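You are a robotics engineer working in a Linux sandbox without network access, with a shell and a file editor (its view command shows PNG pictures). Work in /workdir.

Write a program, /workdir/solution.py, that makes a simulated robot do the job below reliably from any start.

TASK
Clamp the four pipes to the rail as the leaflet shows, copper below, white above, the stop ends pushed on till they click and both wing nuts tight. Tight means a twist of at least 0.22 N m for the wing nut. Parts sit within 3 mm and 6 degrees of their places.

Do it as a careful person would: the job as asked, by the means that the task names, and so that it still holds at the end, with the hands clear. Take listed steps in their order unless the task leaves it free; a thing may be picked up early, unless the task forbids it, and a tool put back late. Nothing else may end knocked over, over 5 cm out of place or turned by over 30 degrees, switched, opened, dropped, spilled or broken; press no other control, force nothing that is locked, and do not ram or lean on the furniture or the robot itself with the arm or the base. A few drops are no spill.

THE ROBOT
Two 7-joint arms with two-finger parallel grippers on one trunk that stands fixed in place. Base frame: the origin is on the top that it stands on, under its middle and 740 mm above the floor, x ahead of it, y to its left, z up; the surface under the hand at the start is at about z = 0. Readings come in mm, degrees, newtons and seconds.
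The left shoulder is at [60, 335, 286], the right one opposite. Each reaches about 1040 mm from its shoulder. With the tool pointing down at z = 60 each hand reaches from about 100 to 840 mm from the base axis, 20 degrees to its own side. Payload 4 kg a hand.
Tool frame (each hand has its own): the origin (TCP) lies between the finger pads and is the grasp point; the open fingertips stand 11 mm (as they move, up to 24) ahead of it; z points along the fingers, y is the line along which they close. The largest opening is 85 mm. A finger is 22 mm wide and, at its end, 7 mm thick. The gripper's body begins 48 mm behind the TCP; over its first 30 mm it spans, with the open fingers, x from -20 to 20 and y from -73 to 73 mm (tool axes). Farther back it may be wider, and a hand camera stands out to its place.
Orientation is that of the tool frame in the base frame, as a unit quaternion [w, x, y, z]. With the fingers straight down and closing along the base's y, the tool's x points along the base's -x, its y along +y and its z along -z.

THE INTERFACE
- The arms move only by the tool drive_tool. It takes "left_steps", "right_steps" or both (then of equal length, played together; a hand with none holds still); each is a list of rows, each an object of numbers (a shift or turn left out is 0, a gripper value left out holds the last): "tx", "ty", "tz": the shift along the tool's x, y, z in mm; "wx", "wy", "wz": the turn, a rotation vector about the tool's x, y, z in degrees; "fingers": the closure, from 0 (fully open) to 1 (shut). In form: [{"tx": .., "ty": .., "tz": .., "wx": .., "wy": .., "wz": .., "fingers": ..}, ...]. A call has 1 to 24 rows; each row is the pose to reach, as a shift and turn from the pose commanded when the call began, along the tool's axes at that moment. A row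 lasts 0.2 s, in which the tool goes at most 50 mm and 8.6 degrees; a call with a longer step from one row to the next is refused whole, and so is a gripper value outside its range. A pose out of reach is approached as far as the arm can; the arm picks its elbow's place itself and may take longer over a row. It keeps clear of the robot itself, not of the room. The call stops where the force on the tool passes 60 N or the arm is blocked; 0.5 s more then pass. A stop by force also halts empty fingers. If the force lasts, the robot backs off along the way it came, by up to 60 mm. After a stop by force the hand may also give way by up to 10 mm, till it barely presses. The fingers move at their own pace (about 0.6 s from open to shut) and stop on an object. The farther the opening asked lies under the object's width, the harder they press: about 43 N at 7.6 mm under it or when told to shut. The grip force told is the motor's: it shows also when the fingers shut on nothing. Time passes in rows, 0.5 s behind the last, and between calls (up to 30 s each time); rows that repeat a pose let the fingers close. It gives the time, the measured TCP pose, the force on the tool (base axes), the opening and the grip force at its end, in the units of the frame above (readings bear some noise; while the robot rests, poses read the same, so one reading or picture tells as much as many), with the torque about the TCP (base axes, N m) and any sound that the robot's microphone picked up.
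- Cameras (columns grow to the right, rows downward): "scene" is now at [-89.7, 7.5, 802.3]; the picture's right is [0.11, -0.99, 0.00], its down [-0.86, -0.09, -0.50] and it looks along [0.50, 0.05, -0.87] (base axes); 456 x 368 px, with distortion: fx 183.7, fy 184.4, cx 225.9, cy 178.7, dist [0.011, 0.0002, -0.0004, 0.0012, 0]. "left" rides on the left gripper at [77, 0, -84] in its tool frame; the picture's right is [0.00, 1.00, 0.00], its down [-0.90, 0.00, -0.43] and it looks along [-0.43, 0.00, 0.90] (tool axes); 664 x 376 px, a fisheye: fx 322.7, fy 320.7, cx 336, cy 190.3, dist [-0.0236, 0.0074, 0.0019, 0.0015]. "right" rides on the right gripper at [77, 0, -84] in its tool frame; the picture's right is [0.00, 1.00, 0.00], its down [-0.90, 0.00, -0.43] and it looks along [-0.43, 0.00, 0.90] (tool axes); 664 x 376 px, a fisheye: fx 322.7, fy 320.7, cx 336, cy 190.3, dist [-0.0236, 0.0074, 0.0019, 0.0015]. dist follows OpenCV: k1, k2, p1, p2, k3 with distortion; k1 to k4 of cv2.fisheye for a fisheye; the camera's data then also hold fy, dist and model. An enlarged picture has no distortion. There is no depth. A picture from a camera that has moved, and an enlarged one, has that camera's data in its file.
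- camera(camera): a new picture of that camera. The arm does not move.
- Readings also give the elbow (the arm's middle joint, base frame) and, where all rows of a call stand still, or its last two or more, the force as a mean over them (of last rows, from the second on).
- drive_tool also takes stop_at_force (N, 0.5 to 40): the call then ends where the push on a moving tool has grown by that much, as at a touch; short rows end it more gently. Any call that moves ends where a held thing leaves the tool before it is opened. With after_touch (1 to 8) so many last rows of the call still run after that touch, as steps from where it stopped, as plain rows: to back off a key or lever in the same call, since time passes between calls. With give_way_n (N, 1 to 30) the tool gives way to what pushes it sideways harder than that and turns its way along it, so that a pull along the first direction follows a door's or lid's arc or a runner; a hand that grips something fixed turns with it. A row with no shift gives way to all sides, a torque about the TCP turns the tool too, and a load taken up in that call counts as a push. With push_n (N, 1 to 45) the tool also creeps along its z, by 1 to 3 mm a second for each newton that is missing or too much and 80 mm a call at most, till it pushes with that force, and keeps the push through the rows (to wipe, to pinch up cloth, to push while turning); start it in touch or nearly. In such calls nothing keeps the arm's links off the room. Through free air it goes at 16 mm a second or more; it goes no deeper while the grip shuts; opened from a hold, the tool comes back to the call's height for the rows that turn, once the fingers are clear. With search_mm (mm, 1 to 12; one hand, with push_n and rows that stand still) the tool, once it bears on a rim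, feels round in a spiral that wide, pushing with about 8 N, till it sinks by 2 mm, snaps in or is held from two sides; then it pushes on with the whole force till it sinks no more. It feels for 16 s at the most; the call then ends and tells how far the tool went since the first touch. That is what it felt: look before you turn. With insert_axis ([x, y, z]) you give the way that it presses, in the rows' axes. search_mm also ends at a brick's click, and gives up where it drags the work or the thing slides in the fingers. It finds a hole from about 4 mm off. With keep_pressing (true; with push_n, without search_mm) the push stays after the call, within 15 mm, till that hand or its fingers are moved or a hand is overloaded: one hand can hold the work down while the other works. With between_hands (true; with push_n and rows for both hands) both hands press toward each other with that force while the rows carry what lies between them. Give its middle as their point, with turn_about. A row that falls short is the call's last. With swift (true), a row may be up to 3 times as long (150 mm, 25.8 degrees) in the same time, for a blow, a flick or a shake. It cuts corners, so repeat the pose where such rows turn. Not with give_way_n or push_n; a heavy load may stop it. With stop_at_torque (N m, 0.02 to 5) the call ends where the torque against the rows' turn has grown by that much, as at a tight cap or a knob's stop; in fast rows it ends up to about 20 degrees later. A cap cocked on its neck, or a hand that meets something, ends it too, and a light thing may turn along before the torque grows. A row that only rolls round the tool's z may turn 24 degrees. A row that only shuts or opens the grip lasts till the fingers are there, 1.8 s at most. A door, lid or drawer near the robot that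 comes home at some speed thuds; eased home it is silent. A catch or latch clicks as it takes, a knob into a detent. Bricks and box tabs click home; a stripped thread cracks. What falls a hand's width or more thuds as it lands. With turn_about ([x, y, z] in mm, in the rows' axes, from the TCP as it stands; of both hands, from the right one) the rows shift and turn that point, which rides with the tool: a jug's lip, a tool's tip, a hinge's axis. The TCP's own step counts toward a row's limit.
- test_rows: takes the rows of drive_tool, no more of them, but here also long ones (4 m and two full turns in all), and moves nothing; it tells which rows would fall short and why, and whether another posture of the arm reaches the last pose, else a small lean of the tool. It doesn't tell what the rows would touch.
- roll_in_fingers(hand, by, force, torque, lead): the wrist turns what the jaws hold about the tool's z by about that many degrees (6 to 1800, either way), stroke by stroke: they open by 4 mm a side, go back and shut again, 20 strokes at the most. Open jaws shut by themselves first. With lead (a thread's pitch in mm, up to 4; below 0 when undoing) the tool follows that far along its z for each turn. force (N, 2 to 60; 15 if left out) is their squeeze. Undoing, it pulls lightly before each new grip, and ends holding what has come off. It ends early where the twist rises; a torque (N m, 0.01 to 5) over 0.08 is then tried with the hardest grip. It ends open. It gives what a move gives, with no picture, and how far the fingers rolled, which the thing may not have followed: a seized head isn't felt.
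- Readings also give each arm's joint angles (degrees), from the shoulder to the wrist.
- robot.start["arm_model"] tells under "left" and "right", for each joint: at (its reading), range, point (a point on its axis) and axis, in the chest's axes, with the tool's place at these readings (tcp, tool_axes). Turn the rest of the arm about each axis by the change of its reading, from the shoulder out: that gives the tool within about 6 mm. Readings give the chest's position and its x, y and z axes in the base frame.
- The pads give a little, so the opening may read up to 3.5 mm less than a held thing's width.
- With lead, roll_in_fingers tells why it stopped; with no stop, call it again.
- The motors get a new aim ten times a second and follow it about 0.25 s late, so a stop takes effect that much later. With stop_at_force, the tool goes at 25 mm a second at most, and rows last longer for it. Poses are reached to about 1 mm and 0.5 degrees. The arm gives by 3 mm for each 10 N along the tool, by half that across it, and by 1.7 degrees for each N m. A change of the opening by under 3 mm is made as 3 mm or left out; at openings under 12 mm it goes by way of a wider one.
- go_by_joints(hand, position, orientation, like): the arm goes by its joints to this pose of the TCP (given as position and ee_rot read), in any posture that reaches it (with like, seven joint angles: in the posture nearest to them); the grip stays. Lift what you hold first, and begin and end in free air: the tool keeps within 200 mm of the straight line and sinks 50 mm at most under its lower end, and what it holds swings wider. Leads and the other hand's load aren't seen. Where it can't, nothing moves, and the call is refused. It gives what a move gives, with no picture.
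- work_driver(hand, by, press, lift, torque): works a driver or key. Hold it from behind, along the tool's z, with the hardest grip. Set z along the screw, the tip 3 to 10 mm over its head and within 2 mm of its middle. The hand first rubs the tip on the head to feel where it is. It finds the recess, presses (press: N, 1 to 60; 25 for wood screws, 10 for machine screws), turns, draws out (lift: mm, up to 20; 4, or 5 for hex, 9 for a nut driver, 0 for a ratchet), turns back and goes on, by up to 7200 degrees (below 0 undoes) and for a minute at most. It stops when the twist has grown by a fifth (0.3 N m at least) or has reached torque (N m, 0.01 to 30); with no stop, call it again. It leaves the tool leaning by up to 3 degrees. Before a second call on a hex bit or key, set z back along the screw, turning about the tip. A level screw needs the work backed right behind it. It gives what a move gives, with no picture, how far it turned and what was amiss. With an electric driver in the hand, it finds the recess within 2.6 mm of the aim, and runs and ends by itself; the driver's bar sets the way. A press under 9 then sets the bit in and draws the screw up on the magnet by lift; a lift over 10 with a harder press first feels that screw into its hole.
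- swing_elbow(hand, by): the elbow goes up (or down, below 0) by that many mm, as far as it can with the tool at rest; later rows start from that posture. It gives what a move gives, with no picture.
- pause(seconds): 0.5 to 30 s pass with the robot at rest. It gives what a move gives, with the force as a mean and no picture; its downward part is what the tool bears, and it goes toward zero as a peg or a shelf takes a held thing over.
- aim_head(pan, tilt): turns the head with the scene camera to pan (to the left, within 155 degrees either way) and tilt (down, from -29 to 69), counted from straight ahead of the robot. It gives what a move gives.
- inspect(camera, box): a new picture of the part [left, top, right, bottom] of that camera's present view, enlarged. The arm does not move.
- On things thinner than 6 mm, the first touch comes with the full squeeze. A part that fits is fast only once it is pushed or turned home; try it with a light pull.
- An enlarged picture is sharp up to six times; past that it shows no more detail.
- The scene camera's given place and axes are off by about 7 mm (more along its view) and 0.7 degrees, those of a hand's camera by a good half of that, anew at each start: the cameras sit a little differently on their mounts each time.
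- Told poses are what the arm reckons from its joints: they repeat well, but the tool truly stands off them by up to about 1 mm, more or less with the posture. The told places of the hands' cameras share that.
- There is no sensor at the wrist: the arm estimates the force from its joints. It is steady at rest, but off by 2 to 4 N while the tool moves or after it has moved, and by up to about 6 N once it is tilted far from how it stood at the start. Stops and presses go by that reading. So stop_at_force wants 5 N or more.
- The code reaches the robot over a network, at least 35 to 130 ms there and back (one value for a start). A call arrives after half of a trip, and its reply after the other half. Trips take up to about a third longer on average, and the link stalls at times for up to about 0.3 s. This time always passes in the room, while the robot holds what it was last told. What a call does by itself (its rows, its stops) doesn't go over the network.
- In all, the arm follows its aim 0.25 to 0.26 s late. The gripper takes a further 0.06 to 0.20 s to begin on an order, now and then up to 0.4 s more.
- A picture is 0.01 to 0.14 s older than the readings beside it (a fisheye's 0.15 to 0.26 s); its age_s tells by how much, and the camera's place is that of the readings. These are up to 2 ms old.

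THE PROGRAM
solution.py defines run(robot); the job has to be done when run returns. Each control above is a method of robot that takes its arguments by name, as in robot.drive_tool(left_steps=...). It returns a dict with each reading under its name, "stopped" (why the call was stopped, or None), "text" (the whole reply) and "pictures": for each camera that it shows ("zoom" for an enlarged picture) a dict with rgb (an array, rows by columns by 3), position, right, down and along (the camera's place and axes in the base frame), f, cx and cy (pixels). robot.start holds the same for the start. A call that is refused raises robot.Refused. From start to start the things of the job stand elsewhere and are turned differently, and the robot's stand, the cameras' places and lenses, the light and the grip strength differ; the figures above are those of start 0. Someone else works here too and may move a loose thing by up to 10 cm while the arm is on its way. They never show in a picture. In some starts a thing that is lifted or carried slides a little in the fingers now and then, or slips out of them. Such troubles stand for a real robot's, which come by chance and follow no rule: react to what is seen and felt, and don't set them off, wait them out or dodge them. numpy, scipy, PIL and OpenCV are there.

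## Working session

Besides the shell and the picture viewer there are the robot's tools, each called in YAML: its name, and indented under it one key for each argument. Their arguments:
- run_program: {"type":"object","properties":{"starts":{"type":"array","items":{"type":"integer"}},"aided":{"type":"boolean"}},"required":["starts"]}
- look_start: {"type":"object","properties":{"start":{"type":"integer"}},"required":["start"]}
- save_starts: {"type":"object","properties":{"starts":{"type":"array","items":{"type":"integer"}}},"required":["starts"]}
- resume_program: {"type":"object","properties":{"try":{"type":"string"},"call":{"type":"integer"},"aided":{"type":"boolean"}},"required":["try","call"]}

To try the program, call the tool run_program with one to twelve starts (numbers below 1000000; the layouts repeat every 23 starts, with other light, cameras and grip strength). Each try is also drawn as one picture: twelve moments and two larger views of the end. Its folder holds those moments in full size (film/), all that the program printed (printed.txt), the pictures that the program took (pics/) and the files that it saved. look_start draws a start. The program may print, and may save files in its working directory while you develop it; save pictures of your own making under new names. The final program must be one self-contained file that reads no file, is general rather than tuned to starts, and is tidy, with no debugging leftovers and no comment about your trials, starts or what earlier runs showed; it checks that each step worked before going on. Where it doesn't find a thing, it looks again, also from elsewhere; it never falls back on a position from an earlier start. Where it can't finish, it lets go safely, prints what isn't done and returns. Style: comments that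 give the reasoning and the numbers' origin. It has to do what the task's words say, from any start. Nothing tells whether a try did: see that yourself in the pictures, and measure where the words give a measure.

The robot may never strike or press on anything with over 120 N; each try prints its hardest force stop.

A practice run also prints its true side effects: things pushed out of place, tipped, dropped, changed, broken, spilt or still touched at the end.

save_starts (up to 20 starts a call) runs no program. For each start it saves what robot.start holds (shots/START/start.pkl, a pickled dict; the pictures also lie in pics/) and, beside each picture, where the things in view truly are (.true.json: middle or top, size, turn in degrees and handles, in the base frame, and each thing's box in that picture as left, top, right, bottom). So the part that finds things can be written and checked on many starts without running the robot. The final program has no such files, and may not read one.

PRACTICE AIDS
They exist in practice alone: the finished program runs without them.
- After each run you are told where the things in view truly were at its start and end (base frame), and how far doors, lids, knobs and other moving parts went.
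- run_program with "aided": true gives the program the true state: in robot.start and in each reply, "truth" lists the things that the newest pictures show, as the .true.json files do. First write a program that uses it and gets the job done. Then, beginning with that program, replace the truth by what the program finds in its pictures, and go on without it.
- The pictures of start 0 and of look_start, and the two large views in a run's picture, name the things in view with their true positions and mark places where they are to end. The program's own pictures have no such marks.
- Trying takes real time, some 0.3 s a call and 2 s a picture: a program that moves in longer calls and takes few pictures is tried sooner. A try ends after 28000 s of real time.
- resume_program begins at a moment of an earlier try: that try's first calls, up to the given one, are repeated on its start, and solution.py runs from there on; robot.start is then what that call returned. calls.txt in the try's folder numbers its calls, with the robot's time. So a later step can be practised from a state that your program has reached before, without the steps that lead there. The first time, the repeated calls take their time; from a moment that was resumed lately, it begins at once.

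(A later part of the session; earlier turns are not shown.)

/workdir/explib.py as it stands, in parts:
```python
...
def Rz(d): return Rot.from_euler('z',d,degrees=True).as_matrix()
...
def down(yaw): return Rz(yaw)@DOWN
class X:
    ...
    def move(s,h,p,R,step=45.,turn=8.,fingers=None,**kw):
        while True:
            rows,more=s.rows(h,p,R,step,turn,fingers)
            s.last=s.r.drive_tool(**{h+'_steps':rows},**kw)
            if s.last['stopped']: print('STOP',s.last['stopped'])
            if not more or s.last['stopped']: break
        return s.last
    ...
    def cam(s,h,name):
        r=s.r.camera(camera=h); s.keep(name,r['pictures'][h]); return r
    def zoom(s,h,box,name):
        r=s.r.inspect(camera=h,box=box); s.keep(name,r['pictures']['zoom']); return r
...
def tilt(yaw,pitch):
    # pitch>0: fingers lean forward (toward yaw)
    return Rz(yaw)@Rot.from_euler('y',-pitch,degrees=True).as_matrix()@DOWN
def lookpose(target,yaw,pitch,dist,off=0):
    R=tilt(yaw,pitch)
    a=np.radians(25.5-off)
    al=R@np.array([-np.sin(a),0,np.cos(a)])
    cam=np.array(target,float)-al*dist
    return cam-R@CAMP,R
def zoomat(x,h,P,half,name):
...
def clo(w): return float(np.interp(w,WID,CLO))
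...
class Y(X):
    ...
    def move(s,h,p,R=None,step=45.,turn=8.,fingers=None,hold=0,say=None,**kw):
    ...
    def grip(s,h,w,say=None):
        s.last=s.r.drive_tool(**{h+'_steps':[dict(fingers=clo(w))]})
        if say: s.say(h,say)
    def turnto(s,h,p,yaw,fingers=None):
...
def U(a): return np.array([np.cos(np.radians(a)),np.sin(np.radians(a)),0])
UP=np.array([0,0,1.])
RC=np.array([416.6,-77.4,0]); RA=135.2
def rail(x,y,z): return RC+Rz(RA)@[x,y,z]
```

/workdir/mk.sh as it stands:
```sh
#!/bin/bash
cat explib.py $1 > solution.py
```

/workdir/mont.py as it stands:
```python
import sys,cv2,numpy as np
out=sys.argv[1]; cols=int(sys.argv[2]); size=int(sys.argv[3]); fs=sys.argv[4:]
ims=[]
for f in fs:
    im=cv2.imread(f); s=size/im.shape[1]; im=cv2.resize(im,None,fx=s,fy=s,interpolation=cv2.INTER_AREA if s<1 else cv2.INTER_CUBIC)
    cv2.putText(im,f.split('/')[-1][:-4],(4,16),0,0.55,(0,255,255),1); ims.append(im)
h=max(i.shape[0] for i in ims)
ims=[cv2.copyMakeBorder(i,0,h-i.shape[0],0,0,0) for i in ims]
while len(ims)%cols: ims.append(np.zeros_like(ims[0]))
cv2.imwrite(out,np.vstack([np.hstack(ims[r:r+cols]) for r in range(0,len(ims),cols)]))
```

run_program:
  starts: [0]

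```text
start 0: the program ran to its end; ended at 102 s after 69 calls; force stops 0; side effects: none; picture: runs/007_start0/film.png
truly, at the start (base frame, mm): green clamp half middle [205.0, 333.0, 10.0], turned 32.0 degrees; black middle clamp middle [217.0, -49.0, 22.0], turned 135.0 degrees; green clamp half middle [130.0, 1.0, 10.0], turned 160.0 degrees; clamp cover plate middle [318.0, 222.0, 16.0], turned 112.0 degrees; green clamp half middle [233.0, 76.0, 10.0], turned 139.0 degrees; black middle clamp middle [279.0, -191.0, 22.0], turned 153.0 degrees; green clamp half middle [107.0, 99.0, 10.0], turned 121.0 degrees; clamp cover plate middle [293.0, 285.0, 16.0], turned 112.0 degrees; copper pipe length middle [592.0, -220.0, 25.0], turned 161.0 degrees; copper pipe length middle [649.0, -239.0, 25.0], turned 161.0 degrees; white pipe length middle [706.0, -259.0, 25.0], turned 161.0 degrees; white pipe length middle [762.0, -278.0, 25.0], turned 161.0 degrees; wing nut middle [456.0, 177.0, 9.0], turned 128.0 degrees; wing nut middle [532.0, -48.0, 9.0], turned 58.0 degrees; pipe stop end middle [437.0, 79.0, 14.0], turned -179.0 degrees; pipe stop end middle [542.0, 88.0, 14.0], turned 120.0 degrees
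truly, at the end (base frame, mm): green clamp half middle [477.0, -137.0, 32.0], turned 135.0 degrees; black middle clamp middle [217.0, -49.0, 22.0], turned 135.0 degrees; green clamp half middle [130.0, 1.0, 10.0], turned 160.0 degrees; clamp cover plate middle [318.0, 222.0, 16.0], turned 112.0 degrees; green clamp half middle [356.0, -18.0, 32.0], turned 135.0 degrees; black middle clamp middle [279.0, -191.0, 22.0], turned 153.0 degrees; green clamp half middle [107.0, 99.0, 10.0], turned 121.0 degrees; clamp cover plate middle [293.0, 285.0, 16.0], turned 112.0 degrees; copper pipe length middle [400.0, -96.0, 42.0], turned 45.0 degrees; copper pipe length middle [434.0, -59.0, 42.0], turned 45.0 degrees; white pipe length middle [706.0, -259.0, 25.0], turned 161.0 degrees; white pipe length middle [763.0, -278.0, 25.0], turned 161.0 degrees; wing nut middle [456.0, 177.0, 9.0], turned 128.0 degrees; wing nut middle [532.0, -48.0, 9.0], turned 58.0 degrees; pipe stop end middle [437.0, 79.0, 14.0], turned -179.0 degrees; pipe stop end middle [542.0, 88.0, 14.0], turned 120.0 degrees
2  0.1  0.3] F [1.7, -0.3, -0.3] M [0.03, 0.23, 0.26] w 30.1 43.3
up t 42.4 [220.8 307.  156.3] err [-0.1 -0.6  0.3] [-0.1  0.1  0.3] F [0.8, 0.0, -0.5] M [-0.04, 0.12, 0.12] w 30.1 42.6
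over t 46.8 [ 497.7 -116.4  155.7] err [-0.4 -0.4  0.2] [-0.1 -0.1 -0.3] F [1.1, -0.2, -1.0] M [-0.01, 0.32, 0.0] w 30.1 42.7
on t 49.5 [ 498.4 -116.6  135.5] err [ 0.3 -0.6  0. ] [-0.1 -0.  -0.3] F [1.0, 0.5, -0.4] M [-0.2, 0.12, 0.21] w 30.1 43.0
seat t 53.5 [ 498.9 -116.6   53.3] err [ 0.8 -0.6  2.3] [-0.  -0.3 -0.1] F [2.3, -0.2, 3.3] M [-0.35, 0.46, 0.36] w 30.1 42.5
open t 54.9 [ 498.8 -116.7   53.2] err [ 0.7 -0.7  2.2] [-0.  -0.3 -0.1] F [1.3, 0.5, -0.3] M [-0.2, 0.26, 0.24] w 45.3 0.0
down t 61.7 [ 592.  -219.8   38.5] err [0.  0.2 0.5] [-0.3  0.1  0.2] F [0.4, 0.5, -0.1] M [-0.24, 0.02, 0.16] w 42.5 0.0
grip t 62.7 [ 592.2 -220.6   38.5] err [ 0.2 -0.6  0.5] [0.1 0.1 0. ] F [0.2, 0.6, 0.2] M [-0.14, -0.01, 0.03] w 21.7 42.9
up t 64.2 [ 592.  -220.2  163.1] err [ 0.  -0.2  0.1] [-0.   0.3  0.2] F [0.6, 0.3, -1.4] M [-0.05, 0.14, 0.08] w 21.7 43.0
over t 69.4 [399.2 -95.5  74.9] err [ 0.2 -0.4 -0.1] [-0.2  0.2 -0.1] F [0.8, 0.7, -1.3] M [-0.22, 0.08, 0.3] w 21.7 42.9
   TEXT ["stopped in row 13 (right hand): the force on the tool changed by as much as was asked; the commanded pose now lies on the row's line, as far along as the tool got"]
seat t 72.7 [399.2 -95.2  55.2] err [ 0.2 -0.1  0. ] [-0.2  0.2  0. ] F [0.7, 0.6, -1.8] M [-0.33, 0.07, 0.42] w 21.7 43.1
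open t 73.9 [399.3 -95.1  55.3] err [0.3 0.  0.1] [-0.2  0.2  0. ] F [0.6, 0.8, 0.0] M [-0.37, 0.03, 0.41] w 33.5 0.1
down t 83.0 [ 649.1 -239.5   37.7] err [ 0.1 -0.5 -0.3] [-0.3  0.1  0. ] F [-0.3, 1.0, 1.4] M [-0.2, -0.12, 0.05] w 41.5 0.0
grip t 84.7 [ 649.2 -239.5   37.9] err [ 0.2 -0.5 -0.1] [-0.2  0.   0. ] F [-0.5, 1.0, 1.7] M [-0.34, -0.08, 0.01] w 21.7 42.2
up t 86.2 [ 649.5 -239.4  163.3] err [ 0.5 -0.4  0.3] [-0.3  0.1  0. ] F [0.5, 1.3, -2.5] M [-0.33, 0.11, 0.12] w 21.7 42.6
over t 91.2 [434.4 -60.2  74.4] err [ 0.2 -0.5 -0.6] [-0.  -0.1  0.1] F [0.6, -0.4, -2.0] M [0.0, 0.06, 0.07] w 21.7 43.0
   TEXT ["stopped in row 13 (right hand): the force on the tool changed by as much as was asked; the commanded pose now lies on the row's line, as far along as the tool got"]
seat t 94.5 [434.3 -59.4  54.7] err [0.1 0.3 0. ] [0.2 0.2 0.1] F [1.1, 0.4, -1.1] M [-0.21, 0.19, -0.02] w 21.7 42.4
open t 95.5 [434.4 -59.3  54.9] err [0.2 0.4 0.2] [0.2 0.2 0.1] F [1.0, 0.4, 0.8] M [-0.23, 0.21, -0.01] w 33.5 0.1
```

```bash
cd /workdir/runs/007_start0; head -12 printed.txt | cut -c1-200; python3 ../../mont.py ../../pics/m2.png 4 450 pre0.png held0.png over0.png on0.png done0.png state.png held1.png done1.png ppre0.png pheld0.png pover1.png pdone1.png
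```

```text
down t 16.3 [253.1  98.2  30.3] err [ 0.4 -0.4 -0.7] [-0.1 -0.   0. ] F [0.9, 0.2, 0.3] M [-0.1, 0.21, 0.12] w 49.9 0.1
grip t 17.9 [253.1  98.2  30.6] err [ 0.4 -0.4 -0.4] [-0.   0.1  0. ] F [1.5, 0.4, 0.5] M [-0.14, 0.36, 0.06] w 30.1 43.0
up t 19.5 [252.7  98.  156.5] err [ 0.  -0.6  0.5] [0. 0. 0.] F [0.6, -0.1, -0.2] M [-0.14, 0.06, -0.06] w 30.1 43.4
over t 22.1 [377.1   3.7 155.9] err [-0.3 -0.1  0.4] [-0.3 -0.1 -0.2] F [0.2, 0.9, -0.6] M [-0.19, -0.04, -0.1] w 30.1 42.7
on t 24.8 [377.6   3.5 134.9] err [ 0.2 -0.3 -0.6] [-0.3 -0.1 -0.2] F [-0.3, 0.0, -0.5] M [0.01, -0.09, 0.14] w 30.1 42.6
seat t 28.9 [377.4   3.7  52.7] err [-0.  -0.1  1.7] [-0.2 -0.1 -0. ] F [1.5, 0.4, 2.6] M [-0.26, -0.03, 0.22] w 30.1 42.2
open t 30.3 [377.3   3.6  52.6] err [-0.1 -0.2  1.6] [-0.2 -0.1 -0. ] F [0.9, 0.6, 1.2] M [-0.19, -0.05, 0.21] w 45.3 0.1
down t 39.1 [220.7 307.4  30.4] err [-0.2 -0.2 -0.6] [-0.2  0.1  0.3] F [1.5, -0.1, -0.3] M [-0.04, 0.25, 0.24] w 49.9 0.0
grip t 40.8 [220.7 307.1  31.3] err [-0.2 -0.5  0.3] [-0.2  0.1  0.3] F [1.7, -0.3, -0.3] M [0.03, 0.23, 0.26] w 30.1 43.3
up t 42.4 [220.8 307.  156.3] err [-0.1 -0.6  0.3] [-0.1  0.1  0.3] F [0.8, 0.0, -0.5] M [-0.04, 0.12, 0.12] w 30.1 42.6
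over t 46.8 [ 497.7 -116.4  155.7] err [-0.4 -0.4  0.2] [-0.1 -0.1 -0.3] F [1.1, -0.2, -1.0] M [-0.01, 0.32, 0.0] w 30.1 42.7
on t 49.5 [ 498.4 -116.6  135.5] err [ 0.3 -0.6  0. ] [-0.1 -0.  -0.3] F [1.0, 0.5, -0.4] M [-0.2, 0.12, 0.21] w 30.1 43.0
```

View /workdir/pics/m2.png

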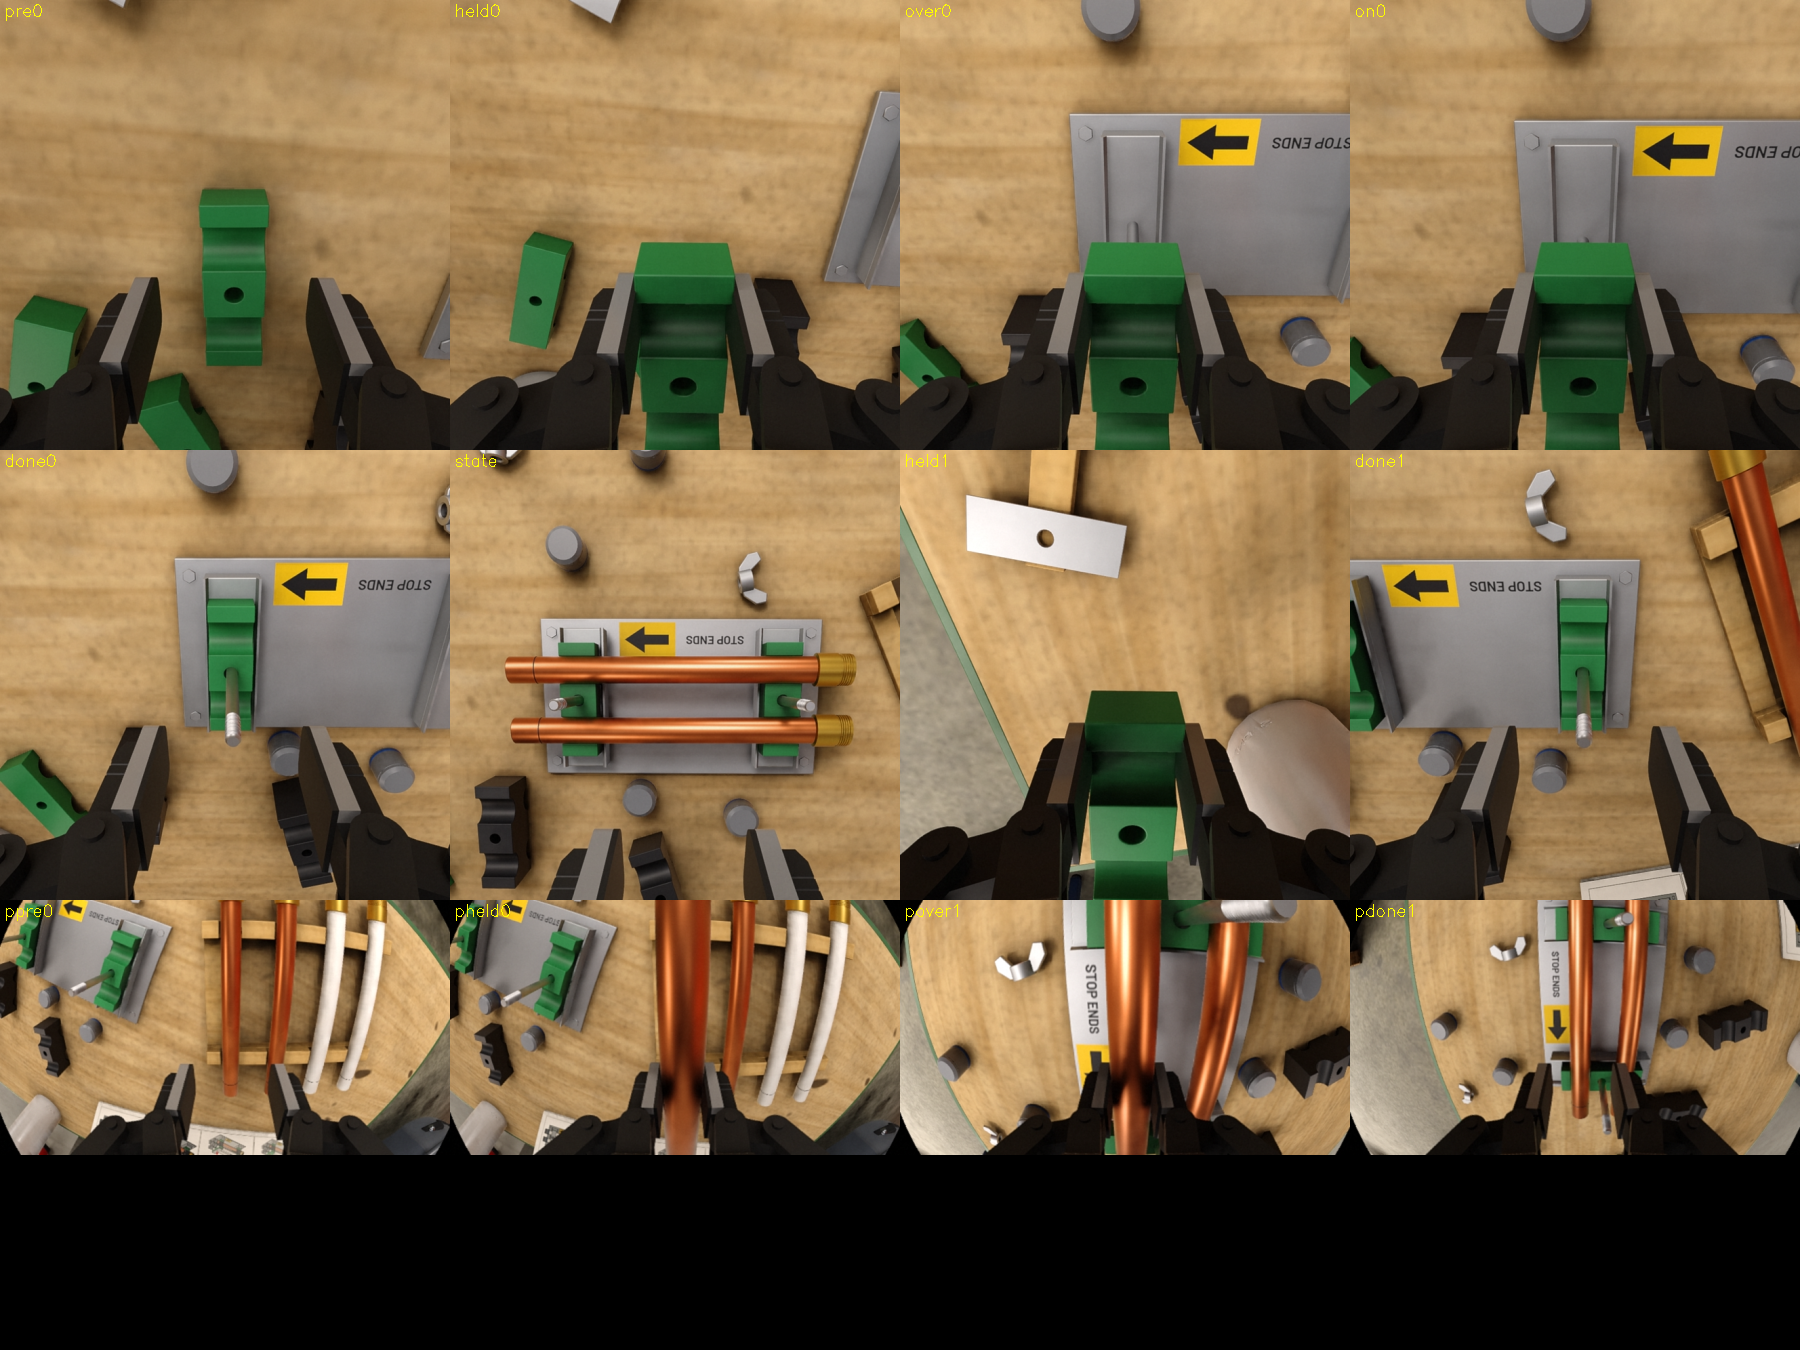

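```bash
cd /workdir; cat > e1.py <<'E'
def run(robot):
    x=Y(robot)
    x.move('right',[550,-350,350],down(225))
    h='left'
    c=np.array([437,79,14.]); a=135
    x.turnto(h,c+UP*150,a,fingers=clo(48))
    R=tilt(a,-45); g=c+UP*3-R[:,2]*16
    x.move(h,g+UP*60,R,hold=2); x.zoom(h,[200,60,470,330],'cpre')
    x.move(h,g,step=10,say='down')
    x.grip(h,0,'grip')
    x.move(h,g+UP*60,hold=2,say='up'); x.zoom(h,[200,60,470,330],'cheld')
    # lay down
    c2=np.array([345,125,15.]); a=200
    x.move(h,c2+UP*90,tilt(a,0))
    R2=tilt(a,45); g2=c2-U(a)*3-R2[:,2]*16
    x.move(h,g2+UP*12,R2,say='over')
    x.move(h,g2-UP*3,step=1.5,stop_at_force=5,say='lay')
    x.grip(h,42,'open'); 
    x.move(h,g2+UP*50,hold=2,step=15); x.zoom(h,[200,60,470,330],'claid')
    p,R=lookpose(c2,a+180,-15,200,off=8); 
    x.move(h,c2+UP*120,down(a)); x.turnto(h,c2+UP*120,a-180,fingers=clo(48)); x.move(h,p,R,hold=2)
    zoomat(x,h,c2,60,'claid2'); robot.pause(seconds=5); zoomat(x,h,c2,60,'claid3')
    g=c2+UP*12
    x.move(h,g+UP*40,down(a-180),hold=2); x.zoom(h,[200,60,470,330],'cpre2')
    x.move(h,g,step=10,say='down')
    x.grip(h,0,'grip')
    x.move(h,g+UP*60,hold=2,say='up'); x.zoom(h,[200,60,470,330],'cheld2')
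    sy=-25
    x.turnto(h,rail(175,sy,130),RA)
    x.turnto('right',rail(-45,sy,170),RA,fingers=clo(34))
    R=tilt(RA,15); t=rail(-45,sy,42)-R[:,2]*12
    x.move('right',t+UP*100,R); x.move('right',t,step=15,say='hold'); x.grip('right',0,'holdgrip')
    x.move(h,rail(162,sy,54),hold=2,say='before'); x.zoom(h,[200,0,470,300],'cbefore'); x.cam('right','cright')
E
./mk.sh e1.py
```

```text
(no output)
```

resume_program:
  try: "007_start0"
  call: 69

```text
start 0: the program crashed; ended at 140 s after 19 calls; force stops 0; side effects: none; picture: runs/008_start0/film.png
truly, at the start (base frame, mm): green clamp half middle [205.0, 333.0, 10.0], turned 32.0 degrees; black middle clamp middle [217.0, -49.0, 22.0], turned 135.0 degrees; green clamp half middle [130.0, 1.0, 10.0], turned 160.0 degrees; clamp cover plate middle [318.0, 222.0, 16.0], turned 112.0 degrees; green clamp half middle [233.0, 76.0, 10.0], turned 139.0 degrees; black middle clamp middle [279.0, -191.0, 22.0], turned 153.0 degrees; green clamp half middle [107.0, 99.0, 10.0], turned 121.0 degrees; clamp cover plate middle [293.0, 285.0, 16.0], turned 112.0 degrees; copper pipe length middle [592.0, -220.0, 25.0], turned 161.0 degrees; copper pipe length middle [649.0, -239.0, 25.0], turned 161.0 degrees; white pipe length middle [706.0, -259.0, 25.0], turned 161.0 degrees; white pipe length middle [762.0, -278.0, 25.0], turned 161.0 degrees; wing nut middle [456.0, 177.0, 9.0], turned 128.0 degrees; wing nut middle [532.0, -48.0, 9.0], turned 58.0 degrees; pipe stop end middle [437.0, 79.0, 14.0], turned -179.0 degrees; pipe stop end middle [542.0, 88.0, 14.0], turned 120.0 degrees
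truly, at the end (base frame, mm): green clamp half middle [477.0, -137.0, 32.0], turned 135.0 degrees; black middle clamp middle [217.0, -49.0, 22.0], turned 135.0 degrees; green clamp half middle [130.0, 1.0, 10.0], turned 160.0 degrees; clamp cover plate middle [318.0, 222.0, 16.0], turned 112.0 degrees; green clamp half middle [356.0, -18.0, 32.0], turned 135.0 degrees; black middle clamp middle [279.0, -191.0, 22.0], turned 153.0 degrees; green clamp half middle [107.0, 99.0, 10.0], turned 121.0 degrees; clamp cover plate middle [293.0, 285.0, 16.0], turned 112.0 degrees; copper pipe length middle [400.0, -96.0, 42.0], turned 45.0 degrees; copper pipe length middle [434.0, -59.0, 42.0], turned 45.0 degrees; white pipe length middle [706.0, -259.0, 25.0], turned 161.0 degrees; white pipe length middle [763.0, -278.0, 25.0], turned 161.0 degrees; wing nut middle [456.0, 177.0, 9.0], turned 128.0 degrees; wing nut middle [532.0, -48.0, 9.0], turned 58.0 degrees; pipe stop end middle [345.0, 125.0, 15.0], turned -70.0 degrees; pipe stop end middle [542.0, 88.0, 14.0], turned 120.0 degrees
down t 117.2 [429.5  87.1  28.5] err [0.5 0.1 0.2] [ 0.1  0.3 -0.2] F [-0.6, 1.9, 3.6] M [0.07, -0.01, -0.16] w 48.4 0.0
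grip t 118.7 [429.4  87.1  29.2] err [0.4 0.1 0.9] [ 0.2 -0.2 -0.2] F [-0.9, 1.2, 3.1] M [0.3, -0.13, -0.1] w 29.4 42.9
up t 120.2 [430.7  87.2  89.1] err [1.7 0.2 0.8] [ 0.1  0.3 -0.2] F [-0.8, 0.2, 2.4] M [0.24, -0.08, -0.12] w 29.4 42.7
over t 125.4 [358.3 130.1  38.4] err [-0.2  0.2  0.1] [-0.1  0.1  0.1] F [-0.4, -1.2, 0.8] M [0.13, -0.26, 0.13] w 29.4 42.8
   TEXT ["stopped in row 10 (left hand): the force on the tool changed by as much as was asked; the commanded pose now lies on the row's line, as far along as the tool got"]
lay t 128.1 [358.8 129.5  26.6] err [ 0.3 -0.4  0. ] [-0.   0.   0.1] F [-0.8, -0.5, 1.5] M [-0.03, -0.33, 0.08] w 29.4 42.9
open t 129.1 [358.8 129.5  26.5] err [ 0.3 -0.4 -0.1] [-0.   0.   0.1] F [-0.9, -0.4, 1.3] M [-0.02, -0.34, 0.08] w 42.5 0.2
Traceback (most recent call last):
  File "solution.py", line 156, in run
    zoomat(x,h,c2,60,'claid2'); robot.pause(seconds=5); zoomat(x,h,c2,60,'claid3')
    ~~~~~~^^^^^^^^^^^^^^^^^^^^
  File "solution.py", line 80, in zoomat
    pic=dict(x.r.start['pictures'][h])
             ~~~~~~~~~~~~~~~~~~~~~^^^
KeyError: 'left'
```

```bash
cd /workdir; sed -i "s|pic=dict(x.r.start\['pictures'\]\[h\])|pic=dict(f=322.7,fy=320.7,cx=336,cy=190.3,dist=[-0.0236,0.0074,0.0019,0.0015],model='fisheye')|" explib.py; ./mk.sh e1.py; tail -3 runs/008_start0/calls.txt
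```

```text
86 135.6 s drive_tool
87 138.6 s drive_tool
88 140.0 s drive_tool
```

resume_program:
  try: "007_start0"
  call: 69

```text
start 0: the program ran to its end; ended at 166 s after 36 calls; force stops 0; side effects: ps end0 is still touched; ps pipe1 is still touched; picture: runs/009_start0/film.png
truly, at the start (base frame, mm): green clamp half middle [205.0, 333.0, 10.0], turned 32.0 degrees; black middle clamp middle [217.0, -49.0, 22.0], turned 135.0 degrees; green clamp half middle [130.0, 1.0, 10.0], turned 160.0 degrees; clamp cover plate middle [318.0, 222.0, 16.0], turned 112.0 degrees; green clamp half middle [233.0, 76.0, 10.0], turned 139.0 degrees; black middle clamp middle [279.0, -191.0, 22.0], turned 153.0 degrees; green clamp half middle [107.0, 99.0, 10.0], turned 121.0 degrees; clamp cover plate middle [293.0, 285.0, 16.0], turned 112.0 degrees; copper pipe length middle [592.0, -220.0, 25.0], turned 161.0 degrees; copper pipe length middle [649.0, -239.0, 25.0], turned 161.0 degrees; white pipe length middle [706.0, -259.0, 25.0], turned 161.0 degrees; white pipe length middle [762.0, -278.0, 25.0], turned 161.0 degrees; wing nut middle [456.0, 177.0, 9.0], turned 128.0 degrees; wing nut middle [532.0, -48.0, 9.0], turned 58.0 degrees; pipe stop end middle [437.0, 79.0, 14.0], turned -179.0 degrees; pipe stop end middle [542.0, 88.0, 14.0], turned 120.0 degrees
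truly, at the end (base frame, mm): green clamp half middle [477.0, -138.0, 32.0], turned 135.0 degrees; black middle clamp middle [217.0, -49.0, 22.0], turned 135.0 degrees; green clamp half middle [130.0, 1.0, 10.0], turned 160.0 degrees; clamp cover plate middle [318.0, 222.0, 16.0], turned 112.0 degrees; green clamp half middle [356.0, -18.0, 32.0], turned 135.0 degrees; black middle clamp middle [279.0, -191.0, 22.0], turned 153.0 degrees; green clamp half middle [107.0, 99.0, 10.0], turned 121.0 degrees; clamp cover plate middle [293.0, 285.0, 16.0], turned 112.0 degrees; copper pipe length middle [399.0, -96.0, 42.0], turned 45.0 degrees; copper pipe length middle [434.0, -60.0, 42.0], turned 45.0 degrees; white pipe length middle [706.0, -259.0, 25.0], turned 161.0 degrees; white pipe length middle [763.0, -278.0, 25.0], turned 161.0 degrees; wing nut middle [456.0, 177.0, 9.0], turned 128.0 degrees; wing nut middle [532.0, -48.0, 9.0], turned 58.0 degrees; pipe stop end middle [320.0, 55.0, 42.0], turned 45.0 degrees; pipe stop end middle [542.0, 88.0, 14.0], turned 120.0 degrees
down t 117.8 [429.5  87.2  29.1] err [0.5 0.2 0.8] [0.  0.3 0. ] F [-1.0, 0.0, 4.1] M [0.26, -0.08, 0.06] w 48.4 0.2
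grip t 119.4 [429.7  87.1  29.4] err [0.7 0.1 1.1] [-0.   0.1  0. ] F [-1.0, 1.0, 2.6] M [0.05, -0.15, -0.13] w 29.4 42.7
up t 120.9 [430.4  87.1  89.6] err [1.4 0.1 1.3] [-0.   0.  -0.1] F [-0.9, 1.1, 2.5] M [0.3, -0.05, -0.21] w 29.4 42.6
over t 126.2 [357.9 129.8  37.9] err [-0.6 -0.1 -0.4] [-0.1 -0.4 -0.1] F [-0.7, 0.4, 1.1] M [-0.07, -0.42, 0.31] w 29.4 43.1
   TEXT ["stopped in row 10 (left hand): the force on the tool changed by as much as was asked; the commanded pose now lies on the row's line, as far along as the tool got"]
lay t 128.9 [358.3 129.7  26.8] err [-0.2 -0.2  0. ] [-0.2 -0.1 -0.1] F [0.5, 1.2, 1.6] M [-0.24, -0.28, 0.37] w 29.4 42.8
open t 129.9 [358.2 129.7  26.7] err [-0.3 -0.2 -0.1] [-0.2 -0.1 -0.1] F [0.4, 1.4, 1.3] M [-0.23, -0.26, 0.36] w 42.5 0.1
down t 149.4 [344.8 125.   26.5] err [-0.2  0.  -0.5] [-0.1  0.1  0. ] F [-0.1, 0.8, 1.6] M [-0.14, -0.15, 0.09] w 48.4 0.1
grip t 151.0 [344.6 125.1  26.5] err [-0.4  0.1 -0.5] [-0.2 -0.   0. ] F [-0.1, 0.9, 1.7] M [-0.13, -0.14, 0.1] w 29.4 42.9
up t 152.4 [345.1 125.3  87.2] err [0.1 0.3 0.2] [-0.1 -0.   0. ] F [-0.2, 0.7, -0.3] M [-0.24, -0.23, 0.06] w 29.4 42.7
hold t 162.8 [467.9 -93.7  52.6] err [-0.5 -0.1 -1. ] [-0.1 -0.   0. ] F [0.8, -0.3, 0.6] M [-0.14, 0.14, 0.17] w 33.5 0.0
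holdgrip t 164.0 [467.9 -93.6  53.1] err [-0.5 -0.  -0.5] [-0.  -0.1 -0. ] F [1.3, 0.0, 0.7] M [-0.22, 0.13, 0.16] w 21.7 42.6
before t 165.4 [319.1  54.9  53.5] err [-0.2  0.4 -0.5] [ 0.1 -0.   0. ] F [-0.4, 1.5, 1.8] M [-0.34, -0.21, 0.09] w 29.4 42.3
```

```bash
cd /workdir/runs/009_start0; tail -2 calls.txt; python3 ../../mont.py ../../pics/m2.png 4 450 cpre.png cheld.png claid.png claid2.png cpre2.png cheld2.png cbefore.png cright.png
```

```text
104 165.4 s inspect
105 165.5 s camera
```

View /workdir/pics/m2.png

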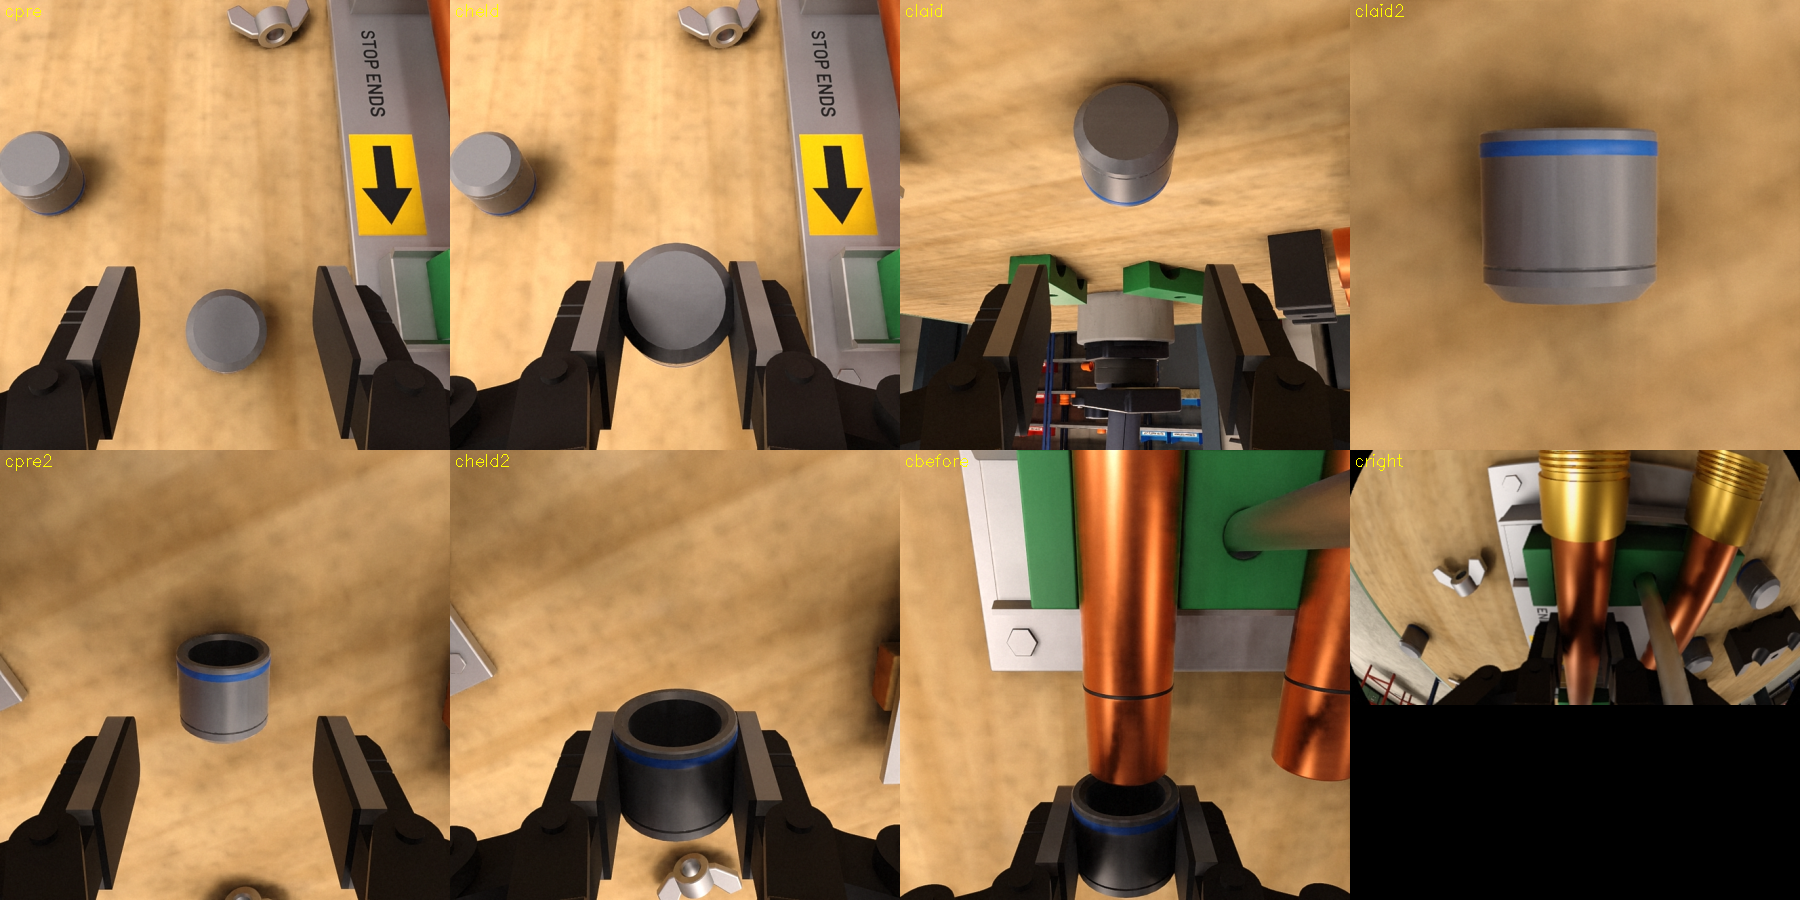

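```bash
cd /workdir; cat > e1.py <<'E'
def run(robot):
    x=Y(robot); h='left'; sy=-25
    for px in [156,152,149,146,143,140,138,136,134,132,130,128,126,124,122,120,118,116,114]:
        r=x.move(h,rail(px,sy,54),down(RA),step=1,hold=2)
        L=Rz(-RA)@(np.array(r['left_position'])-RC); Rr=Rz(-RA)@(np.array(r['right_position'])-RC)
        print(px,L.round(1),(Rz(-RA)@r['left_wrist_force']).round(1),Rr.round(1),(Rz(-RA)@r['right_wrist_force']).round(1),[k for k in r if not k.startswith(('left','right'))][2:])
        if px in(140,): x.zoom(h,[200,0,470,300],f'p{px}')
        if 'click' in r['text'] or r['stopped']: break
    x.zoom(h,[200,0,470,300],'pend')
    x.move(h,rail(132,sy,54),step=2,hold=2,say='relax')
    x.grip(h,38,'open'); x.grip('right',34,'open')
    x.move(h,rail(132,sy,130),hold=2); x.zoom(h,[200,0,470,300],'pafter')
    x.move('right',rail(-60,sy,200))
    p,R=lookpose(rail(0,0,40),RA,-15,380,off=8)
    x.turnto('right',[550,-350,350],225)
    x.move(h,p,R,hold=2); zoomat(x,h,rail(0,0,40),135,'state')
E
./mk.sh e1.py
```

```text
(no output)
```

resume_program:
  try: "009_start0"
  call: 105

```text
start 0: the program ran to its end; ended at 209 s after 30 calls; force stops 0; side effects: none; picture: runs/010_start0/film.png
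truly, at the start (base frame, mm): green clamp half middle [205.0, 333.0, 10.0], turned 32.0 degrees; black middle clamp middle [217.0, -49.0, 22.0], turned 135.0 degrees; green clamp half middle [130.0, 1.0, 10.0], turned 160.0 degrees; clamp cover plate middle [318.0, 222.0, 16.0], turned 112.0 degrees; green clamp half middle [233.0, 76.0, 10.0], turned 139.0 degrees; black middle clamp middle [279.0, -191.0, 22.0], turned 153.0 degrees; green clamp half middle [107.0, 99.0, 10.0], turned 121.0 degrees; clamp cover plate middle [293.0, 285.0, 16.0], turned 112.0 degrees; copper pipe length middle [592.0, -220.0, 25.0], turned 161.0 degrees; copper pipe length middle [649.0, -239.0, 25.0], turned 161.0 degrees; white pipe length middle [706.0, -259.0, 25.0], turned 161.0 degrees; white pipe length middle [762.0, -278.0, 25.0], turned 161.0 degrees; wing nut middle [456.0, 177.0, 9.0], turned 128.0 degrees; wing nut middle [532.0, -48.0, 9.0], turned 58.0 degrees; pipe stop end middle [437.0, 79.0, 14.0], turned -179.0 degrees; pipe stop end middle [542.0, 88.0, 14.0], turned 120.0 degrees
truly, at the end (base frame, mm): green clamp half middle [477.0, -138.0, 32.0], turned 135.0 degrees; black middle clamp middle [217.0, -49.0, 22.0], turned 135.0 degrees; green clamp half middle [130.0, 1.0, 10.0], turned 160.0 degrees; clamp cover plate middle [318.0, 222.0, 16.0], turned 112.0 degrees; green clamp half middle [356.0, -18.0, 32.0], turned 135.0 degrees; black middle clamp middle [279.0, -191.0, 22.0], turned 153.0 degrees; green clamp half middle [107.0, 99.0, 10.0], turned 121.0 degrees; clamp cover plate middle [293.0, 285.0, 16.0], turned 112.0 degrees; copper pipe length middle [399.0, -96.0, 42.0], turned 45.0 degrees; copper pipe length middle [434.0, -60.0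, 42.0], turned 45.0 degrees; white pipe length middle [706.0, -259.0, 25.0], turned 161.0 degrees; white pipe length middle [763.0, -278.0, 25.0], turned 161.0 degrees; wing nut middle [456.0, 177.0, 9.0], turned 128.0 degrees; wing nut middle [532.0, -48.0, 9.0], turned 58.0 degrees; pipe stop end middle [340.0, 33.0, 42.0], turned 45.0 degrees; pipe stop end middle [542.0, 88.0, 14.0], turned 120.0 degrees
2.2] [-50.9 -24.6  53.1] [-5.7 -0.8 -0.7] ['time_s', 'chest position', 'chest axes', 'head pan, tilt', 'pictures']
138 [140.1 -24.7  53.5] [ 5.4 -0.9  2. ] [-50.8 -24.6  53.1] [-5.5 -0.8 -0.7] ['time_s', 'chest position', 'chest axes', 'head pan, tilt', 'pictures']
136 [137.7 -24.9  53.7] [ 6.8 -0.9  2.4] [-50.9 -24.6  53.1] [-5.6 -0.9 -0.7] ['time_s', 'chest position', 'chest axes', 'head pan, tilt', 'pictures']
134 [136.7 -25.   53.4] [ 7.4 -0.8  1.5] [-51.8 -24.3  53.1] [-7.  -1.  -0.7] ['time_s', 'chest position', 'chest axes', 'head pan, tilt', 'pictures']
132 [135.6 -24.9  53.6] [ 8.3 -1.   1.6] [-52.3 -24.5  52.9] [-7.8 -1.2 -0.7] ['time_s', 'chest position', 'chest axes', 'head pan, tilt', 'pictures']
130 [134.3 -24.9  53.4] [ 9.6 -1.   1.8] [-53.4 -24.7  53.2] [-8.5 -1.5 -0.5] ['time_s', 'chest position', 'chest axes', 'head pan, tilt', 'pictures']
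128 [132.8 -25.1  53.6] [11.5  0.   2.2] [-54.  -24.6  53.3] [-9.8 -1.8 -0.3] ['time_s', 'chest position', 'chest axes', 'head pan, tilt', 'pictures']
126 [132.2 -25.1  53.5] [13.9 -0.8  2.2] [-54.3 -24.7  53.4] [-10.2  -2.1  -0.2] ['time_s', 'chest position', 'chest axes', 'head pan, tilt', 'pictures']
124 [131.4 -25.1  53.4] [17.  -1.3  3.8] [-54.4 -24.7  53.4] [-10.   -2.   -0.1] ['time_s', 'chest position', 'chest axes', 'head pan, tilt', 'pictures']
122 [127.7 -25.   53.3] [14.6 -1.6  0.6] [-54.9 -25.1  53.6] [-10.1  -1.7  -0.1] ['time_s', 'chest position', 'chest axes', 'head pan, tilt', 'pictures']
   TEXT ['heard: snap']
120 [126.1 -25.   53.4] [14.6 -2.3  1.3] [-54.9 -25.1  53.6] [-10.   -1.9  -0.1] ['time_s', 'chest position', 'chest axes', 'head pan, tilt', 'heard', 'pictures']
118 [125.5 -25.   53.3] [18.9 -2.4  2.9] [-55.  -25.1  53.6] [-10.1  -1.4  -0.3] ['time_s', 'chest position', 'chest axes', 'head pan, tilt', 'pictures']
116 [125.3 -25.   53.5] [22.3 -1.8  3. ] [-55.2 -25.1  53.6] [-10.1  -2.   -0.2] ['time_s', 'chest position', 'chest axes', 'head pan, tilt', 'pictures']
114 [124.9 -25.   53.5] [25.4 -1.1  4.1] [-55.5 -25.1  53.5] [-10.4  -2.2  -0.4] ['time_s', 'chest position', 'chest axes', 'head pan, tilt', 'pictures']
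relax t 198.7 [340.4  33.   54. ] err [-0.2 -0.4  0. ] [-0.1  0.  -0.1] F [-0.3, 1.0, 0.8] M [0.03, 0.03, -0.01] w 29.4 42.3
open t 199.7 [340.7  32.8  54.2] err [ 0.1 -0.6  0.2] [-0.1  0.   0. ] F [0.5, 0.2, 0.4] M [-0.04, -0.04, 0.01] w 38.4 0.0
open t 200.8 [467.8 -93.9  52.8] err [ 0.1 -0.2 -0.2] [ 0.3  0.4 -0. ] F [2.3, 0.8, 0.2] M [-0.1, 0.4, 0.22] w 33.5 0.0
```

```bash
cd /workdir/runs/010_start0; head -7 printed.txt | cut -c1-100; python3 ../../mont.py ../../pics/m2.png 4 450 p140.png pend.png pafter.png state.png
```

```text
156 [156.1 -24.2  53.5] [ 1.3 -1.8  0.8] [-47.7 -24.4  53. ] [-0.1 -1.1 -0.3] ['time_s', 'chest posi
152 [151.4 -24.8  53.8] [ 0.6 -0.1  0.4] [-48.  -24.5  53. ] [-0.5  0.1  0.6] ['time_s', 'chest posi
149 [148.9 -24.6  53.6] [ 0.6 -0.4  0.6] [-48.  -24.6  53. ] [-0.  -0.7 -0.7] ['time_s', 'chest posi
146 [146.6 -24.8  53.6] [ 3.5 -0.5  0.2] [-49.1 -24.6  52.9] [-2.9 -0.8 -1. ] ['time_s', 'chest posi
143 [144.2 -24.8  53.5] [ 5.7 -0.   0.1] [-50.3 -24.7  53.1] [-4.7 -1.  -0.7] ['time_s', 'chest posi
140 [142.  -24.6  53.5] [ 6.  -0.2  2.2] [-50.9 -24.6  53.1] [-5.7 -0.8 -0.7] ['time_s', 'chest posi
138 [140.1 -24.7  53.5] [ 5.4 -0.9  2. ] [-50.8 -24.6  53.1] [-5.5 -0.8 -0.7] ['time_s', 'chest posi
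```

View /workdir/pics/m2.png

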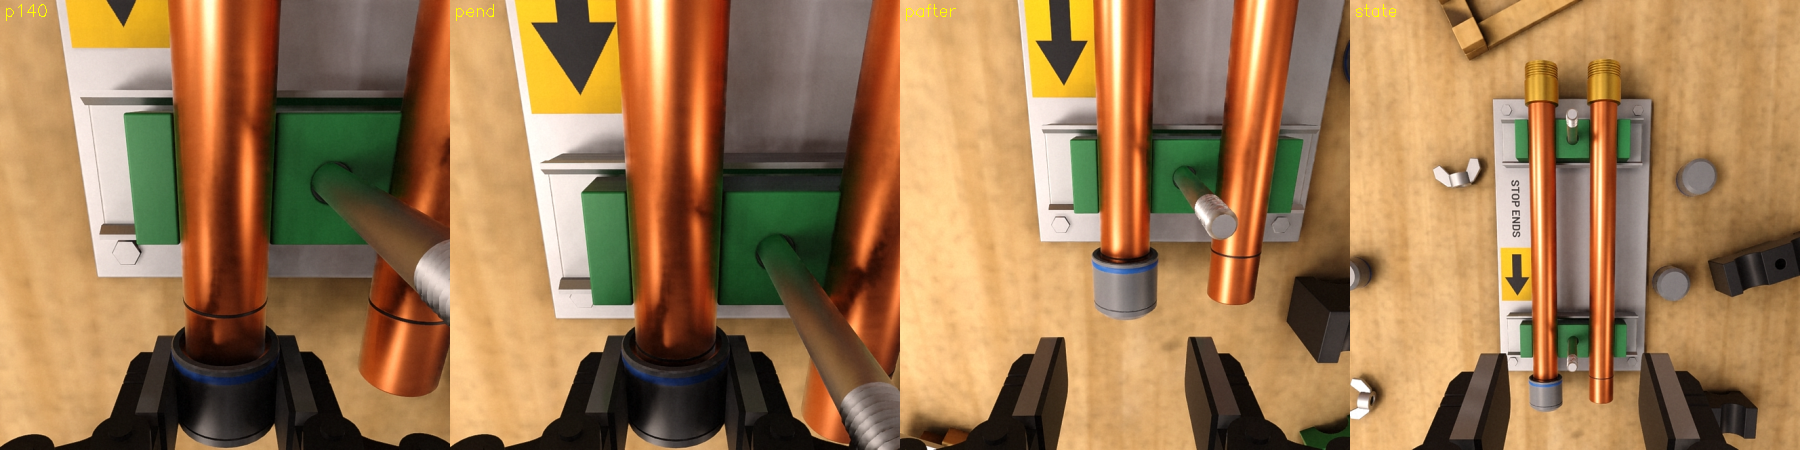

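```bash
cd /workdir
cat > e1.py <<'E'
def run(robot):
    x=Y(robot)
    x.move('left',[350,200,330],down(135)); x.turnto('left',[350,600,330],135)
    h='right'
    def clamp(c,a,H,z0,gd,sx,zt,name,w=50,b=RA+90):
        c=np.array(c,float)
        g=c+UP*(z0+gd+24)
        x.turnto(h,g*[1,1,0]+UP*170,a,fingers=clo(w))
        x.move(h,g+UP*50,hold=2); x.zoom(h,[170,30,500,360],name+'pre')
        x.move(h,g,step=15)
        x.grip(h,0,'grip')
        t=rail(sx,0,118.5+gd+24+6)
        x.move(h,g*[1,1,0]+UP*t[2],hold=2); x.zoom(h,[170,30,500,360],name+'held')
        x.turnto(h,t,b); x.move(h,t,hold=2); x.zoom(h,[170,30,500,360],name+'over')
        t[2]=zt+gd+24-4
        x.move(h,t,step=3,stop_at_force=6,say=name)
        x.grip(h,45)
        x.move(h,t*[1,1,0]+UP*180,hold=2); x.zoom(h,[170,30,500,360],name+'done')
    clamp([217,-49,0],225,44,0,22,85,42,'k0')
    clamp([279,-191,0],243,44,0,22,-85,42,'k1')
    for k,(c,sy) in enumerate([([706,-259,25],25),([763,-278,25],-25)]):
        c=np.array(c,float); a=161+90
        g=c+UP*13
        x.turnto(h,g+UP*150,a,fingers=clo(42))
        x.move(h,g+UP*30)
        x.move(h,g,step=10,say='down')
        x.grip(h,0)
        x.move(h,g+UP*125,hold=2)
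        t=rail(0,sy,163)
        x.turnto(h,t,RA); 
        x.move(h,rail(0,sy,94),step=3,stop_at_force=6,say='seat')
        x.grip(h,34)
        x.move(h,t+UP*30)
    clamp([130,1,0],250,20,0,7,85,86,'t0')
    clamp([107,99,0],211,20,0,7,-85,86,'t1')
    clamp([318,222,0],202,4,14,0.6,85,106,'c0',w=40)
    clamp([293,285,0],202,4,14,0.6,-85,106,'c1',w=40)
    p,R=lookpose(rail(0,0,80),RA+90,-15,380,off=8)
    x.turnto(h,p,RA+90); x.move(h,p,R,hold=2); zoomat(x,h,rail(0,0,80),135,'state')
    x.turnto('right',[550,-350,350],225)
    h='left'; a=38
    c=np.array([456,177,9.])+U(a)*4.5
    x.turnto(h,c+UP*150,a,fingers=clo(56))
    R=tilt(a,-45); k=np.array([-4.6,0,16.4]); g=c-R@k
    x.move(h,g+UP*50,R,hold=2); x.zoom(h,[200,60,470,330],'npre')
    x.move(h,g,step=5,say='down',stop_at_force=5)
    x.grip(h,0,'grip')
    x.move(h,g+UP*60,hold=2,say='up'); x.zoom(h,[200,60,470,330],'nheld')
    c2=np.array([345,125,15.5]); a=200
    x.turnto(h,c2+UP*110,a)
    R2=tilt(a,45); g2=c2-R2@k
    x.move(h,g2+UP*12,R2,say='over')
    x.move(h,g2-UP*3,step=1.5,stop_at_force=5,say='lay')
    x.grip(h,54,'open'); 
    x.move(h,g2+UP*50,hold=2,step=15); x.zoom(h,[200,60,470,330],'nlaid')
    g=np.array([345,125,28.4])
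    x.move(h,g+UP*50,down(a),hold=2); x.zoom(h,[200,60,470,330],'npre2')
    x.move(h,g,step=10,say='down')
    x.grip(h,0,'grip')
    x.move(h,g+UP*130,hold=2,say='up'); x.zoom(h,[230,110,440,320],'nheld2')
    x.turnto(h,rail(85,0,118.5+28.4+6),135); x.move(h,rail(85,0,118.5+28.4+4),hold=2,say='over'); x.zoom(h,[230,110,440,320],'nover')
E
./mk.sh e1.py; tail -1 runs/010_start0/calls.txt
```

```text
135 209.4 s inspect
```

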